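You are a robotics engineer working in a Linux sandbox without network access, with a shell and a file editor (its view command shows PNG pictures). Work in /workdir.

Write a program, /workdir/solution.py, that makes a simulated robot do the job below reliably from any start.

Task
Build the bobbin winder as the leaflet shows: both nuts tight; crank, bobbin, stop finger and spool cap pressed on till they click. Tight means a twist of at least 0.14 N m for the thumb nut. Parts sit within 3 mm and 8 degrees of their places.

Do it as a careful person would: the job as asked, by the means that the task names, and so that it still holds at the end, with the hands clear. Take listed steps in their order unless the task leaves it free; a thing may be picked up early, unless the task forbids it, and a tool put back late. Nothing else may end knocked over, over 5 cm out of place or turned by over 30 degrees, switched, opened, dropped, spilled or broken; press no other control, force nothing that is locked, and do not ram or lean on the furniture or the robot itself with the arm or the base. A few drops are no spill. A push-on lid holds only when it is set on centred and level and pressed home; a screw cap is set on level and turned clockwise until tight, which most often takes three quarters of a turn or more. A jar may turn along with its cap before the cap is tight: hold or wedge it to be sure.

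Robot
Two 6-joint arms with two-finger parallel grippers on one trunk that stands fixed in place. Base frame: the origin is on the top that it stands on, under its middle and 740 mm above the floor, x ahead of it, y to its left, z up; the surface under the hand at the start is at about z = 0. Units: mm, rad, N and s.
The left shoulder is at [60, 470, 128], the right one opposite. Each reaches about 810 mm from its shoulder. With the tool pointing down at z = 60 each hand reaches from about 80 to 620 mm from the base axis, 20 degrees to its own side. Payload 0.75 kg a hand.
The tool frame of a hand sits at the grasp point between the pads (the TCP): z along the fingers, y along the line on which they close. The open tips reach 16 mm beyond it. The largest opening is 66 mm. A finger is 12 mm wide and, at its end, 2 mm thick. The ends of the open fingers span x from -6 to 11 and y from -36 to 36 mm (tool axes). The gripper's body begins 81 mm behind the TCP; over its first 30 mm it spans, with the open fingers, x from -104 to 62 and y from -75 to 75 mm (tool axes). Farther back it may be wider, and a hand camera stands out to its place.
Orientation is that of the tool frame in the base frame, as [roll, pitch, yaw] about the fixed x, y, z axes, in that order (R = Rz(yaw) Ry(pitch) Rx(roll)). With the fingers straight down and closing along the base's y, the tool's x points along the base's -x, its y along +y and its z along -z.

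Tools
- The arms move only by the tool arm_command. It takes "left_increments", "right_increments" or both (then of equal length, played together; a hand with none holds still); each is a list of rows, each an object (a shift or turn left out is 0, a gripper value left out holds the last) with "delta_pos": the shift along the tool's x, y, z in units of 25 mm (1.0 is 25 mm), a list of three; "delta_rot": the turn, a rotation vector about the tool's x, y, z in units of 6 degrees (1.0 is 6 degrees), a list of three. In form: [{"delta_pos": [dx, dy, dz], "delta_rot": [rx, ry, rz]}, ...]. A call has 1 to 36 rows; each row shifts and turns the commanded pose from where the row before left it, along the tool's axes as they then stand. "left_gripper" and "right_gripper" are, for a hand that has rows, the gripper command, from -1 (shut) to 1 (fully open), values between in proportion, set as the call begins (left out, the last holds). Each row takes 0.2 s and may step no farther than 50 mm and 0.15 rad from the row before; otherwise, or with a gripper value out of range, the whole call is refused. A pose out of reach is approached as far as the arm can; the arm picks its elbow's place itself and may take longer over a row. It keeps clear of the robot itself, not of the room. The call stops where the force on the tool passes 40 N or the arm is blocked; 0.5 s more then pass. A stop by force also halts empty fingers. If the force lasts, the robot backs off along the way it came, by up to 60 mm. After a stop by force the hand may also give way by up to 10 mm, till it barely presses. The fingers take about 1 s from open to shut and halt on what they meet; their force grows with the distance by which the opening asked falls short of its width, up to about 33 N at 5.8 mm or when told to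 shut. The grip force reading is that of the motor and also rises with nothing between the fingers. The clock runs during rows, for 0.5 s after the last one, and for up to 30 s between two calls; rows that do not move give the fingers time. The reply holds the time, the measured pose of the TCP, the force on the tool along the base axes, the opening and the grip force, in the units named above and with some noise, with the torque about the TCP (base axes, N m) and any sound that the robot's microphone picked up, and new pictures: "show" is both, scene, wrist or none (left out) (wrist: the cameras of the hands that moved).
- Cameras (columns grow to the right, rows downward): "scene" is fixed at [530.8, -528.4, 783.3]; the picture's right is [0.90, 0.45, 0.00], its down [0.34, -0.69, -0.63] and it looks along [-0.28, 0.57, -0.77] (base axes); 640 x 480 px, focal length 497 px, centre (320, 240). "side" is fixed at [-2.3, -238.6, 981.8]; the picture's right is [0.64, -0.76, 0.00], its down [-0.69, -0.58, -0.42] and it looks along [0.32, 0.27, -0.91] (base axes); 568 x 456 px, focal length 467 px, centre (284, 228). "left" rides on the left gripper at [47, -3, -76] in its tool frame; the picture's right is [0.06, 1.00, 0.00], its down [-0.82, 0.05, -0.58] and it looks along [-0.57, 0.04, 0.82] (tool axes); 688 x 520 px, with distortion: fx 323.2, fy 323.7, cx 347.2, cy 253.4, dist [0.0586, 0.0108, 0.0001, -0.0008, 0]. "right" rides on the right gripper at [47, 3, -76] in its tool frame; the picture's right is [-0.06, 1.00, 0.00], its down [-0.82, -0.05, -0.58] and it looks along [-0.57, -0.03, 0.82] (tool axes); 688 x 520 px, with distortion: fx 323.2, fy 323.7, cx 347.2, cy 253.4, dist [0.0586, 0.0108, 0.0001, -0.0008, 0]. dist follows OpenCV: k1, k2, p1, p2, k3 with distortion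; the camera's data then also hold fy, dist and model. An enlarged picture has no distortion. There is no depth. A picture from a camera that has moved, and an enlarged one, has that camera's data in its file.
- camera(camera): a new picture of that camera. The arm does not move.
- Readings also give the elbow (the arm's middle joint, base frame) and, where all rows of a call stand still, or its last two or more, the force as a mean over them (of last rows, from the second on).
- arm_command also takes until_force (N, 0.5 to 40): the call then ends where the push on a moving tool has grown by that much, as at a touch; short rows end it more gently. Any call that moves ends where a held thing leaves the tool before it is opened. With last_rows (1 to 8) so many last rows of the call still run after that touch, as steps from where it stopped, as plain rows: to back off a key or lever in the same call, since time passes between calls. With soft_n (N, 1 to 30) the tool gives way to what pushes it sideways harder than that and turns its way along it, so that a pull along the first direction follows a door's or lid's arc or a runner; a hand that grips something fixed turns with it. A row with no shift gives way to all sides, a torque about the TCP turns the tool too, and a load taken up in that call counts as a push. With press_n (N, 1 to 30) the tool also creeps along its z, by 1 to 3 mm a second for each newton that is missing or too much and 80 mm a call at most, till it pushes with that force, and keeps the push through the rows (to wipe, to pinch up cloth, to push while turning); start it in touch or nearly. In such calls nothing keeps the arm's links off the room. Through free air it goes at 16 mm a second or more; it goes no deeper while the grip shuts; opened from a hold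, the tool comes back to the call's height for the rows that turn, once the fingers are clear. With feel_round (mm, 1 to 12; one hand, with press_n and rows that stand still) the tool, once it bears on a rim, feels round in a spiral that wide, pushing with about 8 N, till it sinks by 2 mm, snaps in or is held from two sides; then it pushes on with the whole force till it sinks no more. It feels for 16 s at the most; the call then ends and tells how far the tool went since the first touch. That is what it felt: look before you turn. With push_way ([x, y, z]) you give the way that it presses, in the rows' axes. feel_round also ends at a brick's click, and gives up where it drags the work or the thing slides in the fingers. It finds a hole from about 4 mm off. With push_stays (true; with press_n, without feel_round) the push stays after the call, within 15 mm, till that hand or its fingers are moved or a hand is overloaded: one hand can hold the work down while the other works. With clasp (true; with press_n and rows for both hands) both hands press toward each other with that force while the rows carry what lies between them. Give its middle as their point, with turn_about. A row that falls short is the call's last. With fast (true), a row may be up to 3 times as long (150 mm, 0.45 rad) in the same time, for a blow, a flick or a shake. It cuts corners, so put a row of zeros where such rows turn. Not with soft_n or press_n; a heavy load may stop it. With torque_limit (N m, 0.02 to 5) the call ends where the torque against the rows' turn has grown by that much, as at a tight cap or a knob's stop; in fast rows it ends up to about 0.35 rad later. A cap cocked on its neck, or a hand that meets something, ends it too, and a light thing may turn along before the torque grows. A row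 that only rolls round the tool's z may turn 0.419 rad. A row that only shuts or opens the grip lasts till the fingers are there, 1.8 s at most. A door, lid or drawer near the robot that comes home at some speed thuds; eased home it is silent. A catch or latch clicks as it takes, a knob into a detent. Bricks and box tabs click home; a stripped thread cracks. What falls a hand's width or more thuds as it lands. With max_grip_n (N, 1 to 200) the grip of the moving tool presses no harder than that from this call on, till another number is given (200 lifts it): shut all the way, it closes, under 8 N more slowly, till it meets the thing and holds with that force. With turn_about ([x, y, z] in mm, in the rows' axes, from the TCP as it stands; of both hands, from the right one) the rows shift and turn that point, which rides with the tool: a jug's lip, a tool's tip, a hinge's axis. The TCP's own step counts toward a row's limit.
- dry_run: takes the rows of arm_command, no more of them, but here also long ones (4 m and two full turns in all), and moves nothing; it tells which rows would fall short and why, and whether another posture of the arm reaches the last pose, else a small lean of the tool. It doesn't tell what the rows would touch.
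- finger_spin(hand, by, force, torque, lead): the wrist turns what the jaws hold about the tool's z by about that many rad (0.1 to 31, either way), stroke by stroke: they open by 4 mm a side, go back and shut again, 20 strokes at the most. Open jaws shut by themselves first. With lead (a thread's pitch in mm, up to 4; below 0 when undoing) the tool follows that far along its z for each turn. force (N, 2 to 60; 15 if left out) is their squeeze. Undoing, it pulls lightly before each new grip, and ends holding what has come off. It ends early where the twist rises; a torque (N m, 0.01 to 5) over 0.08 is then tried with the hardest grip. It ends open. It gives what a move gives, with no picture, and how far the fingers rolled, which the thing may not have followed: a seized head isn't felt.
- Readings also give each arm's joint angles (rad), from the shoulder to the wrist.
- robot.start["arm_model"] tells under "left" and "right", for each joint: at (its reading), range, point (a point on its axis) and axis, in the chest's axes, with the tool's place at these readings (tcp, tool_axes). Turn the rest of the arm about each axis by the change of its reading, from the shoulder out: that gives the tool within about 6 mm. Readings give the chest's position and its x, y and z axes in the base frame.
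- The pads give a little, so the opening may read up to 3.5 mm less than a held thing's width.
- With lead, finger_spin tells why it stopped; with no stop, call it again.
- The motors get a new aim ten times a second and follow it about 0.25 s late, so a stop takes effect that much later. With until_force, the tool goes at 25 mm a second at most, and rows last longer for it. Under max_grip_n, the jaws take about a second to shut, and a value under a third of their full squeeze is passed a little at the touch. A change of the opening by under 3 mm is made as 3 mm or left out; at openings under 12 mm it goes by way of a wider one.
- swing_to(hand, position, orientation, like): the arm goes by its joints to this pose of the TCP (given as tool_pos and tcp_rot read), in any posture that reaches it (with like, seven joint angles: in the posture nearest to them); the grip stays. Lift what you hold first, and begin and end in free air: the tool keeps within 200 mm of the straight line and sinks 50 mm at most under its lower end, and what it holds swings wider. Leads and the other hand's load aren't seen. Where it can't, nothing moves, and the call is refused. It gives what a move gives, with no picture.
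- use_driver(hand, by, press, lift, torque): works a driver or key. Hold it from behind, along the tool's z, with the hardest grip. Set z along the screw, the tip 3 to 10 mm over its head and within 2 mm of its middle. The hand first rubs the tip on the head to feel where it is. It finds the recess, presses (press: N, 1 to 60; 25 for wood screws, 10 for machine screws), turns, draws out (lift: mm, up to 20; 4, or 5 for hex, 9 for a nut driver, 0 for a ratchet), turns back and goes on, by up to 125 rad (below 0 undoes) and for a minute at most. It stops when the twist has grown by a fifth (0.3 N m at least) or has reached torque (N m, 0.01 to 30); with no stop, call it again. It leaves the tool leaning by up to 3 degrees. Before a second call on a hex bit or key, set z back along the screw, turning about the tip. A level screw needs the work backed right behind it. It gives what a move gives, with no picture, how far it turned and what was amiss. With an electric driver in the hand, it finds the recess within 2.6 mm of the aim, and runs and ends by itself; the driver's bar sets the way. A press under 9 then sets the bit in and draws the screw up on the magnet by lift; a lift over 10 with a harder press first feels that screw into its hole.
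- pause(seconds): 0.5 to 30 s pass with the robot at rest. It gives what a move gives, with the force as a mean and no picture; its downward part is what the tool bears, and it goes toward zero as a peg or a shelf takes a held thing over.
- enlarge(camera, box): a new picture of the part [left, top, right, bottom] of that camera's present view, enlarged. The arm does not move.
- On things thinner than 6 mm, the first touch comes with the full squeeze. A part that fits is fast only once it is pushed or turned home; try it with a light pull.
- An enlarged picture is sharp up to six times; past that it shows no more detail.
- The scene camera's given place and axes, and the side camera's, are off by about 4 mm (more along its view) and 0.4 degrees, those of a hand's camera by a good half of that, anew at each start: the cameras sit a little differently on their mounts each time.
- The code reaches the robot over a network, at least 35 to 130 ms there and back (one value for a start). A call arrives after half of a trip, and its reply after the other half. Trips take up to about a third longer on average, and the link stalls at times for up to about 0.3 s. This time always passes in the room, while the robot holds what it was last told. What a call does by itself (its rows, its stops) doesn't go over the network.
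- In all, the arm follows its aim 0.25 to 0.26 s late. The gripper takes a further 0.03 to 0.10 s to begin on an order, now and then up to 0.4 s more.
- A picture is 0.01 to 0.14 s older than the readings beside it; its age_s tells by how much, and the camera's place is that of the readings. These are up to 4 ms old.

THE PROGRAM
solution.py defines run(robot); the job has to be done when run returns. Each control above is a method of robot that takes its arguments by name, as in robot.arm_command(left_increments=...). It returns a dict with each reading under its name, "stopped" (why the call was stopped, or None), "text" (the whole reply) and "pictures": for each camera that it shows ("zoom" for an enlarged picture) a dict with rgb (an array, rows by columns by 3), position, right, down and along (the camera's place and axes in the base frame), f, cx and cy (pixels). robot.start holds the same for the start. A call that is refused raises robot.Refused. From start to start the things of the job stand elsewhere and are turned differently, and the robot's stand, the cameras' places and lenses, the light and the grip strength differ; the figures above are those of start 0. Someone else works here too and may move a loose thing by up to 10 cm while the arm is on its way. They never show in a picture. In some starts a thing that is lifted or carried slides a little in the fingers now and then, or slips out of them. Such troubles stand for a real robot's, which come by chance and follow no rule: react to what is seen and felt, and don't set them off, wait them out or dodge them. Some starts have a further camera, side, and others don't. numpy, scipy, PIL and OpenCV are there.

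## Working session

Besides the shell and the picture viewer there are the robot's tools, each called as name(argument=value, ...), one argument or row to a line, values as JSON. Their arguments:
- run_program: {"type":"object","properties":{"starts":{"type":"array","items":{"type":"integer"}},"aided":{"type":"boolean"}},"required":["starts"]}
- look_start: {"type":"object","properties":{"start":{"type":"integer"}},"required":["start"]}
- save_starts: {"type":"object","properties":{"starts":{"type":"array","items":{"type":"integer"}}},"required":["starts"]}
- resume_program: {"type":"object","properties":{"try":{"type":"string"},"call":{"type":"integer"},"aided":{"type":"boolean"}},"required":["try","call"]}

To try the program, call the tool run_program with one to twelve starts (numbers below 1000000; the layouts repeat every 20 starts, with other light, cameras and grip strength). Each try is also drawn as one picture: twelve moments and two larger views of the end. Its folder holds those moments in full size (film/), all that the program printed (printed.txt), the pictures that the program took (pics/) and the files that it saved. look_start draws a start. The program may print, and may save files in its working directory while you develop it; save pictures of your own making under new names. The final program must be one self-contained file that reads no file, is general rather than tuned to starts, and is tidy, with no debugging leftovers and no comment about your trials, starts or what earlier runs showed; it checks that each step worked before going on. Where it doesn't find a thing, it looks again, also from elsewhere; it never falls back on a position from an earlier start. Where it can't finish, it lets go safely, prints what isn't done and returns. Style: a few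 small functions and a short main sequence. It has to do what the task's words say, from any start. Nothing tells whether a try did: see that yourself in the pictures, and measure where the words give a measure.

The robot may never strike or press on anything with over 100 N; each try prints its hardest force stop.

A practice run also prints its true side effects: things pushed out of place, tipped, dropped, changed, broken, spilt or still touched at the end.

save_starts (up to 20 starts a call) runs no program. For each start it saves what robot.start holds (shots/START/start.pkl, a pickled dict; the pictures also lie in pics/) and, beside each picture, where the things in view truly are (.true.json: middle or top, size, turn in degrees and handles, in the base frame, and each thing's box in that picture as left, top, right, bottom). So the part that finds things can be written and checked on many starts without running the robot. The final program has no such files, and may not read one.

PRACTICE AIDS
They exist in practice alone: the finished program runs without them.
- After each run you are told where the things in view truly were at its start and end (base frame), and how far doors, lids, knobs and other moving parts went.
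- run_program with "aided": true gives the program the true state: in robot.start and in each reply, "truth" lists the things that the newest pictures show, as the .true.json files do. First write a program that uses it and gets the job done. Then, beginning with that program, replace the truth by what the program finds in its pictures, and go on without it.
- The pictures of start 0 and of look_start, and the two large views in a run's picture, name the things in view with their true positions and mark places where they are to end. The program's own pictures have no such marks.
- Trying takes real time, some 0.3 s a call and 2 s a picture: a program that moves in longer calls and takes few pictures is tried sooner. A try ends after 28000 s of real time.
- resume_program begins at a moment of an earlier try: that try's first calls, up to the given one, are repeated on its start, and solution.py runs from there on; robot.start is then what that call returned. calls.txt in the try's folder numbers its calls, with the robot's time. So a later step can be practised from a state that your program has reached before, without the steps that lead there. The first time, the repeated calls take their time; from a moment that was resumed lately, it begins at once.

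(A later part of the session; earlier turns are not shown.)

run_program(
  starts=[217,209,211,180,186,171,114,158,108,106,120,146],
)

```text
start 217: the program ran to its end; ended at 1686 s after 1150 calls; force stops 0; side effects: none; picture: runs/069_start217/film.png
truly, at the start (base frame, mm): drive wheel middle [250.0, -286.0, 24.0], turned 59.0 degrees; idler hub middle [433.0, 114.0, 7.0], turned 17.0 degrees; rubber tyre middle [209.0, 312.0, 5.0], turned -79.0 degrees; spindle middle [81.0, 259.0, 23.0], turned 59.0 degrees; bridge plate middle [324.0, 66.0, 16.0], turned -80.0 degrees; spool pin middle [338.0, 198.0, 49.0], turned -91.0 degrees; felt pad middle [340.0, 302.0, 20.0], turned -91.0 degrees; thread spool middle [165.0, 249.0, 26.0], turned -14.0 degrees; thread guide middle [339.0, 250.0, 32.0], turned -91.0 degrees; thumb nut middle [284.0, -217.0, 7.0], turned -43.0 degrees; thumb nut middle [328.0, -141.0, 7.0], turned -67.0 degrees; crank middle [410.0, -10.0, 8.0], turned 132.0 degrees; bobbin middle [426.0, 271.0, 6.0], turned 7.0 degrees; stop finger middle [77.0, 11.0, 6.0], turned -61.0 degrees; spool cap middle [434.0, -134.0, 6.0], turned -43.0 degrees; bridge rest middle [323.0, 67.0, 6.0], turned -80.0 degrees
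truly, at the end (base frame, mm): drive wheel middle [204.0, 33.0, 42.0], turned 88.0 degrees; idler hub middle [204.0, 76.0, 25.0], turned -23.0 degrees; rubber tyre middle [204.0, 76.0, 26.0], turned -120.0 degrees; spindle middle [204.0, 101.0, 41.0], turned 74.0 degrees; bridge plate middle [205.0, 58.0, 38.0], turned -90.0 degrees; spool pin middle [237.0, 172.0, 57.0], turned -101.0 degrees; felt pad middle [237.0, 173.0, 32.0], turned -150.0 degrees; thread spool middle [237.0, 173.0, 60.0], turned -15.0 degrees; thread guide middle [251.0, 139.0, 40.0], turned -90.0 degrees; thumb nut middle [204.0, -12.0, 48.0], turned -23.0 degrees; thumb nut middle [205.0, 130.0, 48.0], turned -31.0 degrees; crank middle [204.0, 17.0, 73.0], turned -89.0 degrees; bobbin middle [204.0, 101.0, 56.0], turned -23.0 degrees; stop finger middle [232.0, 101.0, 56.0], turned -91.0 degrees; spool cap middle [237.0, 172.0, 93.0], turned 5.0 degrees; pin rest middle [339.0, 250.0, 13.0], turned -91.0 degrees
The bobbin winder is built.

start 209: the program ran to its end; ended at 1637 s after 1099 calls; force stops 0; side effects: none; picture: runs/069_start209/film.png
truly, at the start (base frame, mm): drive wheel middle [101.0, -336.0, 24.0], turned -53.0 degrees; idler hub middle [432.0, 132.0, 7.0], turned -94.0 degrees; rubber tyre middle [177.0, 369.0, 5.0], turned -59.0 degrees; spindle middle [309.0, 69.0, 23.0], turned 159.0 degrees; bridge plate middle [365.0, -48.0, 16.0], turned -57.0 degrees; spool pin middle [357.0, 147.0, 49.0], turned -62.0 degrees; felt pad middle [309.0, 239.0, 20.0], turned -62.0 degrees; thread spool middle [229.0, 114.0, 26.0], turned -166.0 degrees; thread guide middle [333.0, 193.0, 32.0], turned -62.0 degrees; thumb nut middle [436.0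, -274.0, 7.0], turned -139.0 degrees; thumb nut middle [282.0, -377.0, 7.0], turned 125.0 degrees; crank middle [361.0, -232.0, 8.0], turned -173.0 degrees; bobbin middle [420.0, 72.0, 6.0], turned 105.0 degrees; stop finger middle [45.0, -149.0, 6.0], turned -45.0 degrees; spool cap middle [180.0, -304.0, 6.0], turned -15.0 degrees; pin rest middle [333.0, 193.0, 13.0], turned -62.0 degrees
truly, at the end (base frame, mm): drive wheel middle [197.0, -131.0, 42.0], turned -48.0 degrees; idler hub middle [194.0, -88.0, 25.0], turned -132.0 degrees; rubber tyre middle [194.0, -88.0, 26.0], turned -94.0 degrees; spindle middle [192.0, -62.0, 41.0], turned 149.0 degrees; bridge plate middle [195.0, -104.0, 38.0], turned -86.0 degrees; spool pin middle [219.0, 11.0, 57.0], turned -85.0 degrees; felt pad middle [219.0, 11.0, 32.0], turned -101.0 degrees; thread spool middle [219.0, 11.0, 60.0], turned -176.0 degrees; thread guide middle [235.0, -21.0, 40.0], turned -85.0 degrees; thumb nut middle [190.0, -34.0, 48.0], turned -113.0 degrees; thumb nut middle [200.0, -176.0, 48.0], turned 153.0 degrees; crank middle [198.0, -146.0, 73.0], turned -85.0 degrees; bobbin middle [192.0, -62.0, 56.0], turned 79.0 degrees; stop finger middle [220.0, -61.0, 56.0], turned -85.0 degrees; spool cap middle [219.0, 11.0, 93.0], turned 5.0 degrees; pin rest middle [333.0, 193.0, 13.0], turned -63.0 degrees
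The bobbin winder is built.

start 211: the program ran to its end; ended at 1777 s after 1157 calls; force stops 0; side effects: none; picture: runs/069_start211/film.png
truly, at the start (base frame, mm): drive wheel middle [90.0, -244.0, 24.0], turned -91.0 degrees; idler hub middle [290.0, 375.0, 7.0], turned -45.0 degrees; rubber tyre middle [121.0, 211.0, 5.0], turned -144.0 degrees; spindle middle [200.0, 403.0, 23.0], turned -134.0 degrees; bridge plate middle [324.0, 68.0, 16.0], turned -101.0 degrees; spool pin middle [411.0, 136.0, 49.0], turned -92.0 degrees; felt pad middle [415.0, 240.0, 20.0], turned -92.0 degrees; thread spool middle [290.0, 254.0, 26.0], turned 37.0 degrees; thread guide middle [413.0, 188.0, 32.0], turned -92.0 degrees; thumb nut middle [267.0, -144.0, 7.0], turned -52.0 degrees; thumb nut middle [312.0, -329.0, 7.0], turned 73.0 degrees; crank middle [403.0, -162.0, 8.0], turned -131.0 degrees; bobbin middle [124.0, 340.0, 6.0], turned 27.0 degrees; stop finger middle [256.0, -200.0, 6.0], turned -84.0 degrees; spool cap middle [170.0, -156.0, 6.0], turned 10.0 degrees; pin rest middle [413.0, 188.0, 13.0], turned -92.0 degrees
truly, at the end (base frame, mm): drive wheel middle [204.0, -17.0, 42.0], turned -105.0 degrees; idler hub middle [205.0, 27.0, 25.0], turned -106.0 degrees; rubber tyre middle [205.0, 26.0, 26.0], turned -158.0 degrees; spindle middle [205.0, 52.0, 41.0], turned -178.0 degrees; bridge plate middle [204.0, 9.0, 38.0], turned -90.0 degrees; spool pin middle [237.0, 123.0, 57.0], turned -101.0 degrees; felt pad middle [237.0, 123.0, 32.0], turned 30.0 degrees; thread spool middle [237.0, 123.0, 60.0], turned 21.0 degrees; thread guide middle [251.0, 90.0, 40.0], turned -90.0 degrees; thumb nut middle [205.0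, 80.0, 48.0], turned -46.0 degrees; thumb nut middle [204.0, -62.0, 48.0], turned 124.0 degrees; crank middle [204.0, -32.0, 73.0], turned -90.0 degrees; bobbin middle [205.0, 52.0, 56.0], turned 41.0 degrees; stop finger middle [232.0, 52.0, 56.0], turned -91.0 degrees; spool cap middle [237.0, 123.0, 93.0], turned 24.0 degrees; pin rest middle [412.0, 188.0, 13.0], turned -92.0 degrees
thumb nut: the thumb nut is not where it was
The bobbin winder is built.

start 180: the program ran to its end; ended at 1623 s after 1084 calls; force stops 0; side effects: none; picture: runs/069_start180/film.png
truly, at the start (base frame, mm): drive wheel middle [409.0, -213.0, 24.0], turned -56.0 degrees; idler hub middle [338.0, 364.0, 7.0], turned 83.0 degrees; rubber tyre middle [362.0, 229.0, 5.0], turned -157.0 degrees; spindle middle [430.0, 352.0, 23.0], turned 24.0 degrees; bridge plate middle [338.0, -53.0, 16.0], turned -100.0 degrees; spool pin middle [296.0, 150.0, 49.0], turned -89.0 degrees; felt pad middle [294.0, 254.0, 20.0], turned -89.0 degrees; thread spool middle [203.0, 394.0, 26.0], turned -97.0 degrees; thread guide middle [295.0, 202.0, 32.0], turned -89.0 degrees; thumb nut middle [481.0, -251.0, 7.0], turned 100.0 degrees; thumb nut middle [266.0, -340.0, 7.0], turned 145.0 degrees; bobbin middle [325.0, 68.0, 6.0], turned 76.0 degrees; stop finger middle [277.0, -193.0, 6.0], turned -72.0 degrees; spool cap middle [59.0, -181.0, 6.0], turned -130.0 degrees; bridge rest middle [338.0, -52.0, 6.0], turned -100.0 degrees; winder base middle [220.0, -20.0, 29.0], turned -90.0 degrees
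truly, at the end (base frame, mm): drive wheel middle [198.0, -76.0, 42.0], turned -11.0 degrees; idler hub middle [198.0, -33.0, 25.0], turned 39.0 degrees; rubber tyre middle [198.0, -33.0, 26.0], turned -164.0 degrees; spindle middle [199.0, -7.0, 41.0], turned -33.0 degrees; bridge plate middle [199.0, -50.0, 38.0], turned -90.0 degrees; spool pin middle [230.0, 64.0, 57.0], turned -95.0 degrees; felt pad middle [230.0, 63.0, 32.0], turned -135.0 degrees; thread spool middle [231.0, 63.0, 60.0], turned -141.0 degrees; thread guide middle [244.0, 30.0, 40.0], turned -90.0 degrees; thumb nut middle [198.0, 21.0, 48.0], turned -74.0 degrees; thumb nut middle [199.0, -121.0, 48.0], turned 133.0 degrees; crank middle [199.0, -92.0, 73.0], turned -89.0 degrees; bobbin middle [199.0, -7.0, 56.0], turned 60.0 degrees; stop finger middle [226.0, -8.0, 56.0], turned -89.0 degrees; spool cap middle [230.0, 64.0, 93.0], turned -145.0 degrees; pin rest middle [298.0, 199.0, 13.0], turned -89.0 degrees
crank: the crank is not where it was
The bobbin winder is built.

start 186: the program ran to its end; ended at 1955 s after 1366 calls; force stops 1, the hardest at 40 N; side effects: none; picture: runs/069_start186/film.png
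truly, at the start (base frame, mm): drive wheel middle [200.0, -366.0, 24.0], turned 61.0 degrees; idler hub middle [251.0, 251.0, 7.0], turned -20.0 degrees; rubber tyre middle [206.0, 186.0, 5.0], turned 107.0 degrees; spindle middle [397.0, 26.0, 23.0], turned -168.0 degrees; bridge plate middle [291.0, -60.0, 16.0], turned -76.0 degrees; spool pin middle [304.0, 76.0, 49.0], turned -86.0 degrees; felt pad middle [296.0, 180.0, 20.0], turned -86.0 degrees; thread spool middle [85.0, 149.0, 26.0], turned -137.0 degrees; thread guide middle [300.0, 128.0, 32.0], turned -86.0 degrees; thumb nut middle [385.0, -180.0, 7.0], turned -36.0 degrees; thumb nut middle [259.0, -215.0, 7.0], turned 132.0 degrees; crank middle [348.0, -355.0, 8.0], turned -112.0 degrees; bobbin middle [304.0, 237.0, 6.0], turned 50.0 degrees; stop finger middle [254.0, -297.0, 6.0], turned -87.0 degrees; spool cap middle [373.0, 104.0, 6.0], turned -149.0 degrees; pin rest middle [300.0, 128.0, 13.0], turned -86.0 degrees
truly, at the end (base frame, mm): drive wheel middle [149.0, -92.0, 42.0], turned 110.0 degrees; idler hub middle [146.0, -49.0, 25.0], turned -62.0 degrees; rubber tyre middle [146.0, -49.0, 26.0], turned 83.0 degrees; spindle middle [145.0, -23.0, 41.0], turned -90.0 degrees; bridge plate middle [147.0, -66.0, 38.0], turned -87.0 degrees; spool pin middle [173.0, 49.0, 57.0], turned -107.0 degrees; felt pad middle [173.0, 49.0, 32.0], turned -117.0 degrees; thread spool middle [173.0, 49.0, 60.0], turned -118.0 degrees; thread guide middle [189.0, 18.0, 40.0], turned -87.0 degrees; thumb nut middle [151.0, -137.0, 48.0], turned -45.0 degrees; thumb nut middle [143.0, 5.0, 48.0], turned 96.0 degrees; crank middle [150.0, -108.0, 73.0], turned -86.0 degrees; bobbin middle [145.0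, -23.0, 56.0], turned 5.0 degrees; stop finger middle [172.0, -22.0, 56.0], turned -88.0 degrees; spool cap middle [173.0, 49.0, 93.0], turned -176.0 degrees; thread cone middle [550.0, 475.0, 57.0], turned -20.0 degrees
The bobbin winder is built.

start 171: the program ran to its end; ended at 1684 s after 1107 calls; force stops 0; side effects: none; picture: runs/069_start171/film.png
truly, at the start (base frame, mm): drive wheel middle [90.0, -244.0, 24.0], turned -91.0 degrees; idler hub middle [290.0, 375.0, 7.0], turned -45.0 degrees; rubber tyre middle [121.0, 211.0, 5.0], turned -144.0 degrees; spindle middle [200.0, 403.0, 23.0], turned -134.0 degrees; bridge plate middle [324.0, 68.0, 16.0], turned -101.0 degrees; spool pin middle [411.0, 136.0, 49.0], turned -92.0 degrees; felt pad middle [415.0, 240.0, 20.0], turned -92.0 degrees; thread spool middle [290.0, 254.0, 26.0], turned 37.0 degrees; thread guide middle [413.0, 188.0, 32.0], turned -92.0 degrees; thumb nut middle [267.0, -144.0, 7.0], turned -52.0 degrees; thumb nut middle [312.0, -329.0, 7.0], turned 73.0 degrees; crank middle [403.0, -162.0, 8.0], turned -131.0 degrees; bobbin middle [124.0, 340.0, 6.0], turned 27.0 degrees; stop finger middle [256.0, -200.0, 6.0], turned -84.0 degrees; spool cap middle [170.0, -156.0, 6.0], turned 10.0 degrees; pin rest middle [413.0, 188.0, 13.0], turned -92.0 degrees
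truly, at the end (base frame, mm): drive wheel middle [205.0, -14.0, 42.0], turned -109.0 degrees; idler hub middle [205.0, 29.0, 25.0], turned -107.0 degrees; rubber tyre middle [205.0, 29.0, 26.0], turned -163.0 degrees; spindle middle [205.0, 55.0, 41.0], turned -180.0 degrees; bridge plate middle [205.0, 12.0, 38.0], turned -90.0 degrees; spool pin middle [238.0, 126.0, 57.0], turned -103.0 degrees; felt pad middle [238.0, 126.0, 32.0], turned 30.0 degrees; thread spool middle [238.0, 126.0, 60.0], turned 21.0 degrees; thread guide middle [251.0, 92.0, 40.0], turned -90.0 degrees; thumb nut middle [205.0, -59.0, 48.0], turned -62.0 degrees; thumb nut middle [205.0, 83.0, 48.0], turned 61.0 degrees; crank middle [206.0, -30.0, 73.0], turned -88.0 degrees; bobbin middle [205.0, 55.0, 56.0], turned 22.0 degrees; stop finger middle [233.0, 55.0, 56.0], turned -93.0 degrees; spool cap middle [238.0, 126.0, 93.0], turned 25.0 degrees; pin rest middle [416.0, 186.0, 13.0], turned -93.0 degrees
The bobbin winder is built.

start 114: the program ran to its end; ended at 1863 s after 1282 calls; force stops 0; side effects: none; picture: runs/069_start114/film.png
truly, at the start (base frame, mm): drive wheel middle [266.0, -149.0, 24.0], turned 174.0 degrees; idler hub middle [193.0, 212.0, 7.0], turned 165.0 degrees; rubber tyre middle [39.0, 161.0, 5.0], turned 73.0 degrees; spindle middle [369.0, -37.0, 23.0], turned 39.0 degrees; bridge plate middle [286.0, 32.0, 16.0], turned -97.0 degrees; spool pin middle [306.0, 171.0, 49.0], turned -97.0 degrees; felt pad middle [319.0, 275.0, 20.0], turned -97.0 degrees; thread spool middle [164.0, 349.0, 26.0], turned -69.0 degrees; thread guide middle [312.0, 223.0, 32.0], turned -97.0 degrees; thumb nut middle [364.0, -231.0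, 7.0], turned -52.0 degrees; thumb nut middle [268.0, -224.0, 7.0], turned 38.0 degrees; crank middle [-28.0, -252.0, 8.0], turned 136.0 degrees; bobbin middle [352.0, 96.0, 6.0], turned -38.0 degrees; stop finger middle [94.0, -4.0, 6.0], turned 4.0 degrees; spool cap middle [120.0, -294.0, 6.0], turned 34.0 degrees; leaflet middle [508.0, 49.0, 133.0], turned -91.0 degrees
truly, at the end (base frame, mm): drive wheel middle [153.0, -31.0, 42.0], turned -168.0 degrees; idler hub middle [151.0, 12.0, 25.0], turned 142.0 degrees; rubber tyre middle [151.0, 13.0, 26.0], turned -138.0 degrees; spindle middle [151.0, 38.0, 41.0], turned 55.0 degrees; bridge plate middle [153.0, -4.0, 38.0], turned -88.0 degrees; spool pin middle [180.0, 110.0, 57.0], turned -115.0 degrees; felt pad middle [180.0, 110.0, 32.0], turned -148.0 degrees; thread spool middle [181.0, 110.0, 60.0], turned -97.0 degrees; thread guide middle [195.0, 77.0, 40.0], turned -88.0 degrees; thumb nut middle [150.0, 66.0, 48.0], turned 114.0 degrees; thumb nut middle [154.0, -76.0, 48.0], turned 43.0 degrees; crank middle [153.0, -46.0, 73.0], turned -88.0 degrees; bobbin middle [151.0, 38.0, 56.0], turned -61.0 degrees; stop finger middle [178.0, 39.0, 56.0], turned -91.0 degrees; spool cap middle [180.0, 110.0, 93.0], turned -115.0 degrees; pin rest middle [312.0, 220.0, 13.0], turned -98.0 degrees
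rubber tyre: the rubber tyre is not where it was
rubber tyre: the fingers did not get to the rubber tyre
The bobbin winder is built.

start 158: the program ran to its end; ended at 1122 s after 762 calls; force stops 0; side effects: none; picture: runs/069_start158/film.png
truly, at the start (base frame, mm): drive wheel middle [312.0, -199.0, 24.0], turned 116.0 degrees; idler hub middle [87.0, 213.0, 7.0], turned 146.0 degrees; rubber tyre middle [220.0, 285.0, 5.0], turned 114.0 degrees; spindle middle [457.0, 310.0, 23.0], turned -71.0 degrees; bridge plate middle [318.0, -29.0, 16.0], turned -93.0 degrees; spool pin middle [337.0, 102.0, 49.0], turned -99.0 degrees; felt pad middle [353.0, 204.0, 20.0], turned -99.0 degrees; thread spool middle [223.0, 410.0, 26.0], turned 107.0 degrees; thread guide middle [345.0, 153.0, 32.0], turned -99.0 degrees; thumb nut middle [216.0, -354.0, 7.0], turned -35.0 degrees; thumb nut middle [398.0, -192.0, 7.0], turned -36.0 degrees; crank middle [155.0, -222.0, 8.0], turned 125.0 degrees; bobbin middle [508.0, 280.0, 6.0], turned 28.0 degrees; stop finger middle [403.0, -19.0, 6.0], turned 121.0 degrees; spool cap middle [446.0, -291.0, 6.0], turned 110.0 degrees; pin rest middle [345.0, 153.0, 13.0], turned -99.0 degrees
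truly, at the end (base frame, mm): drive wheel middle [204.0, -69.0, 42.0], turned 146.0 degrees; idler hub middle [204.0, -26.0, 25.0], turned 145.0 degrees; rubber tyre middle [204.0, -26.0, 26.0], turned 68.0 degrees; spindle middle [204.0, 0.0, 41.0], turned -131.0 degrees; bridge plate middle [205.0, -44.0, 38.0], turned -90.0 degrees; spool pin middle [337.0, 102.0, 49.0], turned -99.0 degrees; felt pad middle [353.0, 204.0, 20.0], turned -99.0 degrees; thread spool middle [223.0, 410.0, 26.0], turned 107.0 degrees; thread guide middle [345.0, 153.0, 32.0], turned -99.0 degrees; thumb nut middle [204.0, -114.0, 48.0], turned -2.0 degrees; thumb nut middle [198.0, 36.0, 52.0], turned 55.0 degrees; crank middle [155.0, -222.0, 8.0], turned 125.0 degrees; bobbin middle [508.0, 280.0, 6.0], turned 28.0 degrees; stop finger middle [403.0, -19.0, 6.0], turned 121.0 degrees; spool cap middle [446.0, -291.0, 6.0], turned 110.0 degrees; pin rest middle [345.0, 153.0, 13.0], turned -99.0 degrees
Stopped: the thumb nut was not found
Not fitted: thumb nut, bobbin, crank, stop finger, thread guide, spool pin, felt pad, thread spool, spool cap

start 108: the program ran to its end; ended at 1918 s after 1291 calls; force stops 0; side effects: none; picture: runs/069_start108/film.png
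truly, at the start (base frame, mm): drive wheel middle [53.0, -250.0, 24.0], turned -92.0 degrees; idler hub middle [-11.0, 125.0, 7.0], turned 114.0 degrees; rubber tyre middle [123.0, 199.0, 5.0], turned -122.0 degrees; spindle middle [165.0, -240.0, 23.0], turned 83.0 degrees; bridge plate middle [273.0, -24.0, 16.0], turned -90.0 degrees; spool pin middle [220.0, 139.0, 49.0], turned -78.0 degrees; felt pad middle [198.0, 241.0, 20.0], turned -78.0 degrees; thread spool middle [314.0, 106.0, 26.0], turned 155.0 degrees; thread guide middle [209.0, 190.0, 32.0], turned -78.0 degrees; thumb nut middle [284.0, -337.0, 7.0], turned 31.0 degrees; thumb nut middle [170.0, -411.0, 7.0], turned 6.0 degrees; crank middle [396.0, -403.0, 8.0], turned 165.0 degrees; bobbin middle [92.0, 315.0, 6.0], turned -126.0 degrees; stop finger middle [324.0, -217.0, 6.0], turned 155.0 degrees; spool cap middle [338.0, -3.0, 6.0], turned -117.0 degrees; bridge rest middle [273.0, -23.0, 6.0], turned -90.0 degrees
truly, at the end (base frame, mm): drive wheel middle [105.0, -127.0, 42.0], turned -106.0 degrees; idler hub middle [104.0, -84.0, 25.0], turned 175.0 degrees; rubber tyre middle [104.0, -84.0, 26.0], turned -135.0 degrees; spindle middle [103.0, -59.0, 41.0], turned 111.0 degrees; bridge plate middle [104.0, -102.0, 38.0], turned -89.0 degrees; spool pin middle [133.0, 14.0, 57.0], turned -84.0 degrees; felt pad middle [133.0, 13.0, 32.0], turned 62.0 degrees; thread spool middle [132.0, 14.0, 60.0], turned 142.0 degrees; thread guide middle [148.0, -20.0, 40.0], turned -88.0 degrees; thumb nut middle [102.0, -30.0, 48.0], turned 80.0 degrees; thumb nut middle [106.0, -172.0, 48.0], turned 46.0 degrees; crank middle [105.0, -143.0, 73.0], turned -88.0 degrees; bobbin middle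 [103.0, -59.0, 56.0], turned -136.0 degrees; stop finger middle [131.0, -58.0, 56.0], turned -89.0 degrees; spool cap middle [132.0, 14.0, 93.0], turned -100.0 degrees; pin rest middle [210.0, 189.0, 13.0], turned -77.0 degrees
The bobbin winder is built.

start 106: the program ran to its end; ended at 1661 s after 1088 calls; force stops 0; side effects: none; picture: runs/069_start106/film.png
truly, at the start (base frame, mm): drive wheel middle [200.0, -366.0, 24.0], turned 61.0 degrees; idler hub middle [251.0, 251.0, 7.0], turned -20.0 degrees; rubber tyre middle [206.0, 186.0, 5.0], turned 107.0 degrees; spindle middle [397.0, 26.0, 23.0], turned -168.0 degrees; bridge plate middle [291.0, -60.0, 16.0], turned -76.0 degrees; spool pin middle [304.0, 76.0, 49.0], turned -86.0 degrees; felt pad middle [296.0, 180.0, 20.0], turned -86.0 degrees; thread spool middle [85.0, 149.0, 26.0], turned -137.0 degrees; thread guide middle [300.0, 128.0, 32.0], turned -86.0 degrees; thumb nut middle [385.0, -180.0, 7.0], turned -36.0 degrees; thumb nut middle [259.0, -215.0, 7.0], turned 132.0 degrees; crank middle [348.0, -355.0, 8.0], turned -112.0 degrees; bobbin middle [304.0, 237.0, 6.0], turned 50.0 degrees; stop finger middle [254.0, -297.0, 6.0], turned -87.0 degrees; spool cap middle [373.0, 104.0, 6.0], turned -149.0 degrees; pin rest middle [300.0, 128.0, 13.0], turned -86.0 degrees
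truly, at the end (base frame, mm): drive wheel middle [154.0, -67.0, 42.0], turned 106.0 degrees; idler hub middle [154.0, -24.0, 25.0], turned -64.0 degrees; rubber tyre middle [154.0, -25.0, 26.0], turned 79.0 degrees; spindle middle [154.0, 2.0, 41.0], turned 14.0 degrees; bridge plate middle [153.0, -41.0, 38.0], turned -90.0 degrees; spool pin middle [185.0, 73.0, 57.0], turned -116.0 degrees; felt pad middle [185.0, 73.0, 32.0], turned 45.0 degrees; thread spool middle [185.0, 72.0, 60.0], turned -121.0 degrees; thread guide middle [199.0, 39.0, 40.0], turned -90.0 degrees; thumb nut middle [154.0, 30.0, 48.0], turned -54.0 degrees; thumb nut middle [154.0, -112.0, 48.0], turned 122.0 degrees; crank middle [154.0, -83.0, 73.0], turned -89.0 degrees; bobbin middle [154.0, 2.0, 56.0], turned 21.0 degrees; stop finger middle [181.0, 1.0, 56.0], turned -86.0 degrees; spool cap middle [185.0, 73.0, 93.0], turned -179.0 degrees; thread cone middle [550.0, 475.0, 57.0], turned -20.0 degrees
The bobbin winder is built.

start 120: the program ran to its end; ended at 1535 s after 1039 calls; force stops 0; side effects: none; picture: runs/069_start120/film.png
truly, at the start (base frame, mm): drive wheel middle [409.0, -213.0, 24.0], turned -56.0 degrees; idler hub middle [338.0, 364.0, 7.0], turned 83.0 degrees; rubber tyre middle [362.0, 229.0, 5.0], turned -157.0 degrees; spindle middle [430.0, 352.0, 23.0], turned 24.0 degrees; bridge plate middle [338.0, -53.0, 16.0], turned -100.0 degrees; spool pin middle [296.0, 150.0, 49.0], turned -89.0 degrees; felt pad middle [294.0, 254.0, 20.0], turned -89.0 degrees; thread spool middle [203.0, 394.0, 26.0], turned -97.0 degrees; thread guide middle [295.0, 202.0, 32.0], turned -89.0 degrees; thumb nut middle [481.0, -251.0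, 7.0], turned 100.0 degrees; thumb nut middle [267.0, -340.0, 7.0], turned 145.0 degrees; crank middle [185.0, -277.0, 8.0], turned 6.0 degrees; bobbin middle [325.0, 68.0, 6.0], turned 76.0 degrees; stop finger middle [277.0, -193.0, 6.0], turned -72.0 degrees; spool cap middle [59.0, -181.0, 6.0], turned -130.0 degrees; bridge rest middle [338.0, -52.0, 6.0], turned -100.0 degrees
truly, at the end (base frame, mm): drive wheel middle [203.0, -74.0, 42.0], turned -7.0 degrees; idler hub middle [201.0, -32.0, 25.0], turned 10.0 degrees; rubber tyre middle [201.0, -32.0, 26.0], turned 160.0 degrees; spindle middle [200.0, -6.0, 41.0], turned -32.0 degrees; bridge plate middle [202.0, -48.0, 38.0], turned -88.0 degrees; spool pin middle [229.0, 66.0, 57.0], turned -105.0 degrees; felt pad middle [229.0, 66.0, 32.0], turned 32.0 degrees; thread spool middle [230.0, 66.0, 60.0], turned -139.0 degrees; thread guide middle [244.0, 34.0, 40.0], turned -88.0 degrees; thumb nut middle [199.0, 22.0, 48.0], turned -88.0 degrees; thumb nut middle [204.0, -120.0, 48.0], turned 153.0 degrees; crank middle [203.0, -90.0, 73.0], turned -87.0 degrees; bobbin middle [200.0, -6.0, 56.0], turned 62.0 degrees; stop finger middle [227.0, -5.0, 56.0], turned -88.0 degrees; spool cap middle [229.0, 66.0, 93.0], turned -138.0 degrees; pin rest middle [295.0, 202.0, 13.0], turned -89.0 degrees
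The bobbin winder is built.

start 146: the program ran to its end; ended at 1546 s after 1055 calls; force stops 0; side effects: none; picture: runs/069_start146/film.png
truly, at the start (base frame, mm): drive wheel middle [200.0, -366.0, 24.0], turned 61.0 degrees; idler hub middle [251.0, 251.0, 7.0], turned -20.0 degrees; rubber tyre middle [206.0, 186.0, 5.0], turned 107.0 degrees; spindle middle [397.0, 26.0, 23.0], turned -168.0 degrees; bridge plate middle [291.0, -60.0, 16.0], turned -76.0 degrees; spool pin middle [304.0, 76.0, 49.0], turned -86.0 degrees; felt pad middle [296.0, 180.0, 20.0], turned -86.0 degrees; thread spool middle [85.0, 149.0, 26.0], turned -137.0 degrees; thread guide middle [300.0, 128.0, 32.0], turned -86.0 degrees; thumb nut middle [385.0, -180.0, 7.0], turned -36.0 degrees; thumb nut middle [259.0, -215.0, 7.0], turned 132.0 degrees; crank middle [348.0, -355.0, 8.0], turned -112.0 degrees; bobbin middle [304.0, 237.0, 6.0], turned 50.0 degrees; stop finger middle [254.0, -297.0, 6.0], turned -87.0 degrees; spool cap middle [373.0, 104.0, 6.0], turned -149.0 degrees; bridge rest middle [291.0, -59.0, 6.0], turned -76.0 degrees
truly, at the end (base frame, mm): drive wheel middle [155.0, -66.0, 42.0], turned 106.0 degrees; idler hub middle [155.0, -23.0, 25.0], turned -63.0 degrees; rubber tyre middle [155.0, -23.0, 26.0], turned 79.0 degrees; spindle middle [155.0, 3.0, 41.0], turned -151.0 degrees; bridge plate middle [155.0, -40.0, 38.0], turned -90.0 degrees; spool pin middle [186.0, 74.0, 57.0], turned -105.0 degrees; felt pad middle [186.0, 74.0, 32.0], turned -120.0 degrees; thread spool middle [186.0, 74.0, 60.0], turned -120.0 degrees; thread guide middle [200.0, 41.0, 40.0], turned -90.0 degrees; thumb nut middle [155.0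, -111.0, 48.0], turned -48.0 degrees; thumb nut middle [154.0, 31.0, 48.0], turned 149.0 degrees; crank middle [155.0, -82.0, 73.0], turned -89.0 degrees; bobbin middle [155.0, 3.0, 56.0], turned 21.0 degrees; stop finger middle [182.0, 3.0, 56.0], turned -89.0 degrees; spool cap middle [186.0, 75.0, 93.0], turned -179.0 degrees; pin rest middle [300.0, 127.0, 13.0], turned -86.0 degrees
The bobbin winder is built.
```

```bash
cd /workdir; awk '/CHECKPOINT 5/{p=1} p' runs/069_start158/log.txt | grep -v "dry\|^  base" | cut -c1-170
```

```text
CHECKPOINT 5 455 clock 669.3 10:28:48 cpu 65
PLAN thumb nut right 455 seated yaw 45 75 lean -0
  seen 460 [-0.3   2.15  2.74  0.03  0.05  0.  ] score 0.82 share 0.84
  grasp [-0.54  0.97  0.3   0.08 -0.18  0.56] width 20.4
  held 471 [ 0.23 -0.08  0.67  0.23  0.28  0.01] tilt 0.9 share 0.89 0.89 pinch [ 2.24 -0.05 12.17]
   engage True 484 [-0.7  -0.5  -3.37 -0.57  0.12 -0.32] F [-0.4 -2.2  6.7] w 20.4
   stance 0.4 best 0.0 left
  inspect 495 [ 0.21  1.18  8.16 -0.56 -0.55 -0.  ] score 0.85 share 0.84
   stroke 504 [0.31 2.27 1.81] q6 2.69 [ 1.3  2.2 -1.6] 0.05 20.7 False
  inspect 511 [ 0.1   1.14  8.22 -0.59 -0.76 -0.  ] score 0.79 share 0.84
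   stroke 519 [0.29 1.42 6.9 ] q6 2.69 [2.8 5.9 0.6] 0.03 20.7 False
  inspect 526 [ 0.14  0.96  8.02 -0.21 -0.06  0.  ] score 0.81 share 0.86
   stroke 536 [1.32 2.35 6.83] q6 2.69 [-0.3 -3.7 -2.3] 0.03 20.7 False
  inspect 543 [ 0.2   1.15  8.22 -0.73 -0.7  -0.  ] score 0.80 share 0.84
   stroke 555 [-5.34  2.61  8.87] q6 2.69 [-1.2 -0.4  0.1] 0.05 20.7 False
  inspect 562 [-0.78  0.47  0.93  1.23  0.1   0.  ] score 0.06 share 0.27
FAILED 757 the thumb nut was not found
END 1122.2
```

```bash
cd /workdir; grep -n "CHECKPOINT" runs/069_start186/log.txt | cut -c1-50 | tr '\n' ';'; echo; grep -n "stops so far" runs/069_start186/log.txt | head -2 | cut -c1-260; awk '/CHECKPOINT 4/{p=1} /CHECKPOINT 7/{p=0} p' runs/069_start186/log.txt | grep -v "dry\|^   call" | cut -c1-135 | head -150
```

```text
15:CHECKPOINT found 88 clock 136.2 10:20:34 cpu 33;26:CHECKPOINT 0 124 clock 184.8 10:21:11 cpu 37;36:CHECKPOINT 1 157 clock 228.1 10:21:43 cpu 40;47:CHECKPOINT 2 189 clock 268.4 10:22:18 cpu 44;57:CHECKPOINT 3 231 clock 327.1 10:22:58 cpu 47;70:CHECKPOINT 4 283 clock 397.3 10:24:00 cpu 52;112:CHECKPOINT 5 504 clock 729.9 10:29:22 cpu 64;171:CHECKPOINT 6 850 clock 1224.7 10:38:01 cpu 81;200:CHECKPOINT 7 938 clock 1343.5 10:40:10 cpu 88;231:CHECKPOINT 8 1045 clock 1505.6 10:42:36 cpu 11;251:CHECKPOINT 9 1110 clock 1601.2 10:44:22 cpu 13;269:CHECKPOINT 10 1185 clock 1710.1 10:45:57 cpu 1;286:CHECKPOINT 11 1248 clock 1794.8 10:47:09 cpu 1;297:CHECKPOINT 12 1279 clock 1837.3 10:47:52 cpu 1;308:CHECKPOINT 13 1312 clock 1881.7 10:48:32 cpu 1;325:CHECKPOINT 14 1361 clock 1944.1 10:49:36 cpu 1;
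192:   call 913 arm_command | clock: 1316.0 / left joints allow a turn about the tool's z of: [2.793, -3.142] / stops so far: 1, the hardest at 40 N / stopped in row 3 (left hand): the force on the tool passed its limit at 40 N (the readings are from after the
196:   call 931 arm_command | clock: 1338.5 / left joints allow a turn about the tool's z of: [2.793, -3.142] / heard: snap / stops so far: 1, the hardest at 40 N
CHECKPOINT 4 283 clock 397.3 10:24:00 cpu 52
PLAN thumb nut right 283 seated yaw 60 75 lean -0
  seen 288 [-0.02  1.45  3.4  -0.08 -0.02 -0.  ] score 0.82 share 0.82
  grasp [-1.33  1.31 -0.87 -0.29  0.18  0.2 ] width 20.6
  held 301 [ 0.65 -0.05 -0.03  0.18 -0.22 -0.  ] tilt 0.4 share 0.88 0.88 pinch [ 2.8  -0.02 10.32]
  base 302 [ 0.14  0.68 -0.25 -0.21 -0.63 -0.12] share 0.77
   engage True 319 [ 0.25 -2.48 -2.98 -1.01  0.06 -0.01] F [ 0.1 -6.5  8.2] w 20.6
   stance 0.5 best 0.0 right
  base 329 [-1.12 -2.79 -0.14 -0.31 -0.36 -0.02] share 0.78
  inspect 330 [ 0.73  0.44  6.96  0.19 -0.07  0.  ] score 0.85 share 0.85
   stroke 338 [ 1.28 -0.36  6.05] q6 2.69 [ 1.5 -1.2 -0.6] 0.06 20.6 False
  base 344 [ 0.01 -0.08 -0.17 -0.26 -0.38 -0.05] share 0.80
  inspect 345 [ 0.65  0.13  5.94 -0.2  -0.14  0.  ] score 0.85 share 0.85
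   stroke 354 [ 1.01 -1.94  5.73] q6 2.69 [ 1.1 -1.9  2.1] 0.07 20.6 False
  base 360 [-0.58 -0.95 -0.23 -0.29 -0.37 -0.03] share 0.79
  inspect 361 [ 0.61  0.22  5.42  0.16 -0.02  0.  ] score 0.84 share 0.84
   stroke 370 [ 1.18 -4.56  5.8 ] q6 2.69 [ 1.1 -6.   2.3] 0.1 20.6 False
  base 376 [-0.57 -2.91 -0.17 -0.29 -0.37 -0.13] share 0.79
  inspect 377 [ 0.63  0.1   4.26 -0.25 -0.09  0.  ] score 0.83 share 0.85
   stroke 390 [ 0.76 -3.67  4.41] q6 2.69 [-0.2 -7.8 -0.1] 0.06 20.6 False
  base 396 [-0.76 -1.87  0.08 -0.3  -0.37 -0.09] share 0.79
  inspect 397 [ 0.72  0.09  3.62 -0.22 -0.07 -0.  ] score 0.83 share 0.84
   stroke 405 [ 0.87 -4.34  4.19] q6 2.69 [ 1.4 -4.8  5. ] -0.03 20.8 False
  base 411 [-0.54 -2.43 -0.21 -0.31 -0.36 -0.14] share 0.79
  inspect 412 [ 0.69  0.13  2.93 -0.16 -0.   -0.  ] score 0.83 share 0.83
   stroke 421 [ 1.15 -0.44  3.62] q6 2.69 [ 2.  -1.8 -0.4] 0.12 20.6 False
  base 427 [-0.15 -0.26  0.   -0.3  -0.38 -0.04] share 0.80
  inspect 428 [ 0.63  0.11  1.95 -0.08 -0.1  -0.  ] score 0.83 share 0.83
   stroke 438 [-2.13  0.54  6.25] q6 -1.57 [ 0.5 -1.3  4. ] -0.06 20.6 True
  base 444 [ 0.39  1.71 -0.41 -0.08 -0.73 -0.11] share 0.78
  inspect 445 [ 0.11 -1.08  1.99  0.28  0.98  0.  ] score 0.78 share 0.83
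   tighten 459 [0.01, 0.04, 0.05, -0.02, 0.03, 0.1] 20.4
  base 466 [-0.52 -2.43 -0.12 -0.3  -0.38  0.12] share 0.79
  inspect 467 [0.59 0.29 1.88 0.06 0.07 0.  ] score 0.83 share 0.85
   stroke 476 [0.96 0.5  5.03] q6 -0.35 [0.  1.2 1.1] -0.15 20.9 True
  base 482 [ 0.44  2.23 -0.35 -0.13 -0.58 -0.13] share 0.78
  inspect 483 [ 0.01 -1.21  1.69  0.08  0.66 -0.  ] score 0.80 share 0.82
   tighten 496 [0.12, 0.16, 0.21, 0.19, 0.32, 0.37] 20.5
  base 503 [-0.28 -0.03 -0.04 -0.22 -0.59 -0.06] share 0.78
  inspect 504 [ 0.25 -1.1   1.41  0.25  0.31  0.  ] score 0.81 share 0.83
CHECKPOINT 5 504 clock 729.9 10:29:22 cpu 64
PLAN thumb nut right 504 seated yaw 45 75 lean -0
  seen 509 [-0.52  0.79  2.76 -0.11 -0.1  -0.  ] score 0.82 share 0.82
  grasp [ 0.4   0.81 -0.42 -0.   -0.1   0.06] width 20.8
  held 519 [ 0.5  -0.05 -0.19  0.15  0.22 -0.02] tilt 0.9 share 0.90 0.90 pinch [ 3.03 -0.03 10.58]
  base 520 [-0.33 -0.42  0.04 -0.03 -0.25 -0.19] share 0.74
   engage True 525 [ 0.25 -1.82 -2.8  -0.72 -0.1  -0.08] F [0.7 2.2 2.8] w 20.8
   stance 0.5 best 0.0 right
  base 535 [-0.54 -1.96 -0.3  -0.3  -0.41  0.36] share 0.73
  inspect 536 [ 0.47  0.43  6.91  0.03 -0.23  0.  ] score 0.83 share 0.85
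   stroke 548 [-1.   -6.18  3.9 ] q6 2.69 [ 0.1 -1.9  4.3] 0.06 20.9 False
  base 554 [-2.56 -4.59 -0.09 -0.35 -0.38  0.98] share 0.73
  inspect 555 [ 0.5   0.46  5.97  0.11 -0.15  0.  ] score 0.82 share 0.86
   stroke 563 [ 0.49 -0.22  5.34] q6 2.70 [ 0.8  0.5 -0.8] 0.06 20.6 False
  base 569 [-0.44 -0.35  0.01  0.1  -0.35 -0.11] share 0.72
  inspect 570 [ 0.49  0.27  5.22 -0.17 -0.26 -0.  ] score 0.83 share 0.86
   stroke 579 [ 0.22 -6.36  3.78] q6 2.69 [-0.4 -6.1  1.1] 0.07 20.6 False
  base 585 [-1.53 -3.76 -0.05  0.44 -0.29  0.48] share 0.72
  inspect 586 [ 0.48  0.12  4.33 -0.41 -0.18 -0.  ] score 0.83 share 0.84
   stroke 596 [ 0.34 -4.9   4.1 ] q6 2.69 [ 0.7 -6.7  3.1] 0.06 20.6 False
  base 602 [-1.37 -2.07 -0.03  0.08 -0.38  0.62] share 0.71
  inspect 603 [ 0.49 -0.07  3.62 -0.27 -0.2   0.  ] score 0.84 share 0.85
   stroke 615 [-0.87 -6.69  3.48] q6 2.68 [-0.7 -6.3  2. ] 0.07 20.6 False
  base 621 [-2.26 -4.2   0.06  0.26 -0.3   0.76] share 0.73
  inspect 622 [ 0.4   0.03  2.71 -0.26 -0.2  -0.  ] score 0.83 share 0.84
   stroke 639 [-0.12 -4.13  3.05] q6 2.69 [ 0.7 -1.8  5.2] 0.06 20.8 False
  base 645 [-1.73 -2.32 -0.16  0.09 -0.28  0.72] share 0.72
  inspect 646 [0.44 0.43 2.05 0.11 0.22 0.  ] score 0.83 share 0.84
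   stroke 658 [-1.99  1.43  3.93] q6 -1.48 [-0.1  1.   6.6] -0.04 20.8 True
  base 664 [-0.09  1.39  0.64  0.   -0.05  0.23] share 0.76
  inspect 665 [ 0.13 -0.49  1.34 -0.23  0.28 -0.  ] score 0.82 share 0.82
   tighten 682 [0.04, 0.07, 0.05, 0.03, 0.08, 0.09] 20.6
  base 689 [-0.18 -1.51  0.06 -0.4  -0.4   0.15] share 0.76
  inspect 690 [ 0.57  0.38  1.71  0.05 -0.16 -0.  ] score 0.81 share 0.85
   stroke 700 [-1.93  0.08  4.59] q6 -1.89 [0.3 1.  6.3] -0.07 20.6 True
  base 706 [ 0.11  1.62  0.41 -0.03 -0.09 -0.1 ] share 0.76
  inspect 707 [ 0.14 -0.44  1.2  -0.11  0.43  0.  ] score 0.81 share 0.83
   tighten 725 [0.02, 0.06, 0.1, 0.08, 0.04, 0.09] 20.8
  base 732 [-0.1  -2.09 -0.14 -0.42 -0.42  0.08] share 0.75
  inspect 733 [0.44 0.6  1.6  0.43 0.07 0.  ] score 0.81 share 0.84
   stroke 746 [-4.02 -0.66  4.57] q6 -2.00 [1.  1.1 3.5] -0.12 20.6 True
  base 752 [ 0.09  1.71  0.63 -0.04 -0.05 -0.08] share 0.77
  inspect 753 [ 0.13 -0.46  1.06 -0.25  0.34  0.  ] score 0.83 share 0.83
   tighten 770 [0.03, 0.03, 0.04, -0.01, 0.02, 0.01] 20.5
  base 777 [-0.23 -1.69 -0.25 -0.41 -0.39  0.13] share 0.74
  inspect 778 [ 0.48  0.51  1.37  0.23 -0.   -0.  ] score 0.83 share 0.83
   stroke 788 [-1.79 -0.21  4.76] q6 -2.07 [-1.   0.3  4.1] -0.08 20.8 True
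  base 794 [ 0.06  1.41  0.56 -0.01 -0.07 -0.06] share 0.77
  inspect 795 [ 0.13 -0.41  0.85 -0.21  0.09  0.  ] score 0.83 share 0.82
   tighten 808 [0.08, 0.06, 0.12, 0.14, 0.22, 0.26] 20.4
  base 815 [ 0.27  0.14 -0.19  0.12 -0.38  0.02] share 0.77
  inspect 816 [ 0.06 -0.32  1.18 -0.09  0.39 -0.  ] score 0.85 share 0.85
   tighten 842 [0.26, 0.34, 0.32, 0.28, 0.25, 0.15] 20.5
  base 849 [-0.08  0.29 -0.18  0.14 -0.37 -0.03] share 0.77
  inspect 850 [ 0.04 -0.45  1.4  -0.01  0.2   0.  ] score 0.85 share 0.84
CHECKPOINT 6 850 clock 1224.7 10:38:01 cpu 81
PLAN bobbin left 850 seated yaw 315 270 lean -0
  seen 857 [ 0.63 -1.14 -0.64 -0.43 -0.42 -0.  ] score 0.68 share 0.74
  grasp [ 1.06 -0.88  2.01 -0.33 -0.31 -0.  ] width 19.3
  held 870 [-0.43  0.01 -0.03  0.14 -0.54 -0.02] tilt 0.3 share 0.81 0.81 pinch [ 3.81  0.02 13.18]
  base 871 [ 0.27 -0.91 -0.15  0.01 -0.18 -0.01] share 0.74
  mate spindle [0.05 0.01 0.01] share 0.80
   engage True 885 [-0.81  1.2  -3.56  0.5  -0.11 -0.19] F [-1.5  5.4  1.4] w 19.3
   down lead 13.0 886 [  0.77   0.96 -12.2    0.1    0.06   0.12] F [ 0.3 -2.8  3.8] w 19.3
  base 893 [-0.    0.21  0.23  0.09  0.06 -0.01] share 0.74
  inspect 894 [ 0.37 -0.74 -0.19 -0.85 -0.31  0.  ] score 0.74 share 0.84
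   stance 0.0 best 0.0 left
      press z 63.4 [-2.3  8.  11.3] [  2.4  -11.22  -6.7   -0.65   4.     0.6 ] 8.5
      press z 63.3 [ 0.1 -3.9 22.9] [  3.19 -22.88 -10.54  -2.02   0.36   1.67] 8.5
      press z 63.3 [ 0.5 -5.9 26.4] [  3.14 -29.69 -11.67  -1.51  -2.63   1.44] 8.5
      press z 63.4 [ 0.3 -2.5 25.2] [  1.38 -33.6  -14.67   2.76  -1.69  -1.42] 8.5
      press z 63.4 [-1.1  2.8 22.5] [  1.39 -38.36 -17.07   2.95  -1.87  -2.47] 8.5
      press z 63.4 [-2.   1.4 25.6] [  1.77 -44.7  -19.47   0.97  -1.66  -1.58] 8.5
      press z 63.4 [-0.7 -8.  33. ] [  1.82 -48.95 -22.36   1.13  -1.62  -1.58] 8.5
      press z 63.3 [-0.8 -7.  33.5] [  2.22 -51.48 -22.81   1.52  -4.21  -2.32] 8.5
      press z 63.3 [-0.1 -6.2 34.1] [  1.97 -54.27 -23.16   1.63  -4.63  -3.61] 8.5
      press z 63.5 [ 0.3 -5.3  2.8] [0. 0. 0. 0. 0. 0.] 8.5
  base 919 [ 0.16 -0.1  -0.13 -0.04 -0.11 -0.01] share 0.74
  inspect 920 [ 0.67 -0.64  0.21 -0.61 -0.34  0.  ] score 0.70 share 0.85
      press z 62.3 [ 1.  -4.3 14.3] [ 0.62 -6.11 -4.87 -0.92 -0.8   1.68] 9.4
  base 937 [-0.2  -0.01  0.09 -0.07 -0.14  0.  ] share 0.73
  inspect 938 [ 0.35 -0.78 -1.4  -0.75 -0.21  0.  ] score 0.67 share 0.83
```

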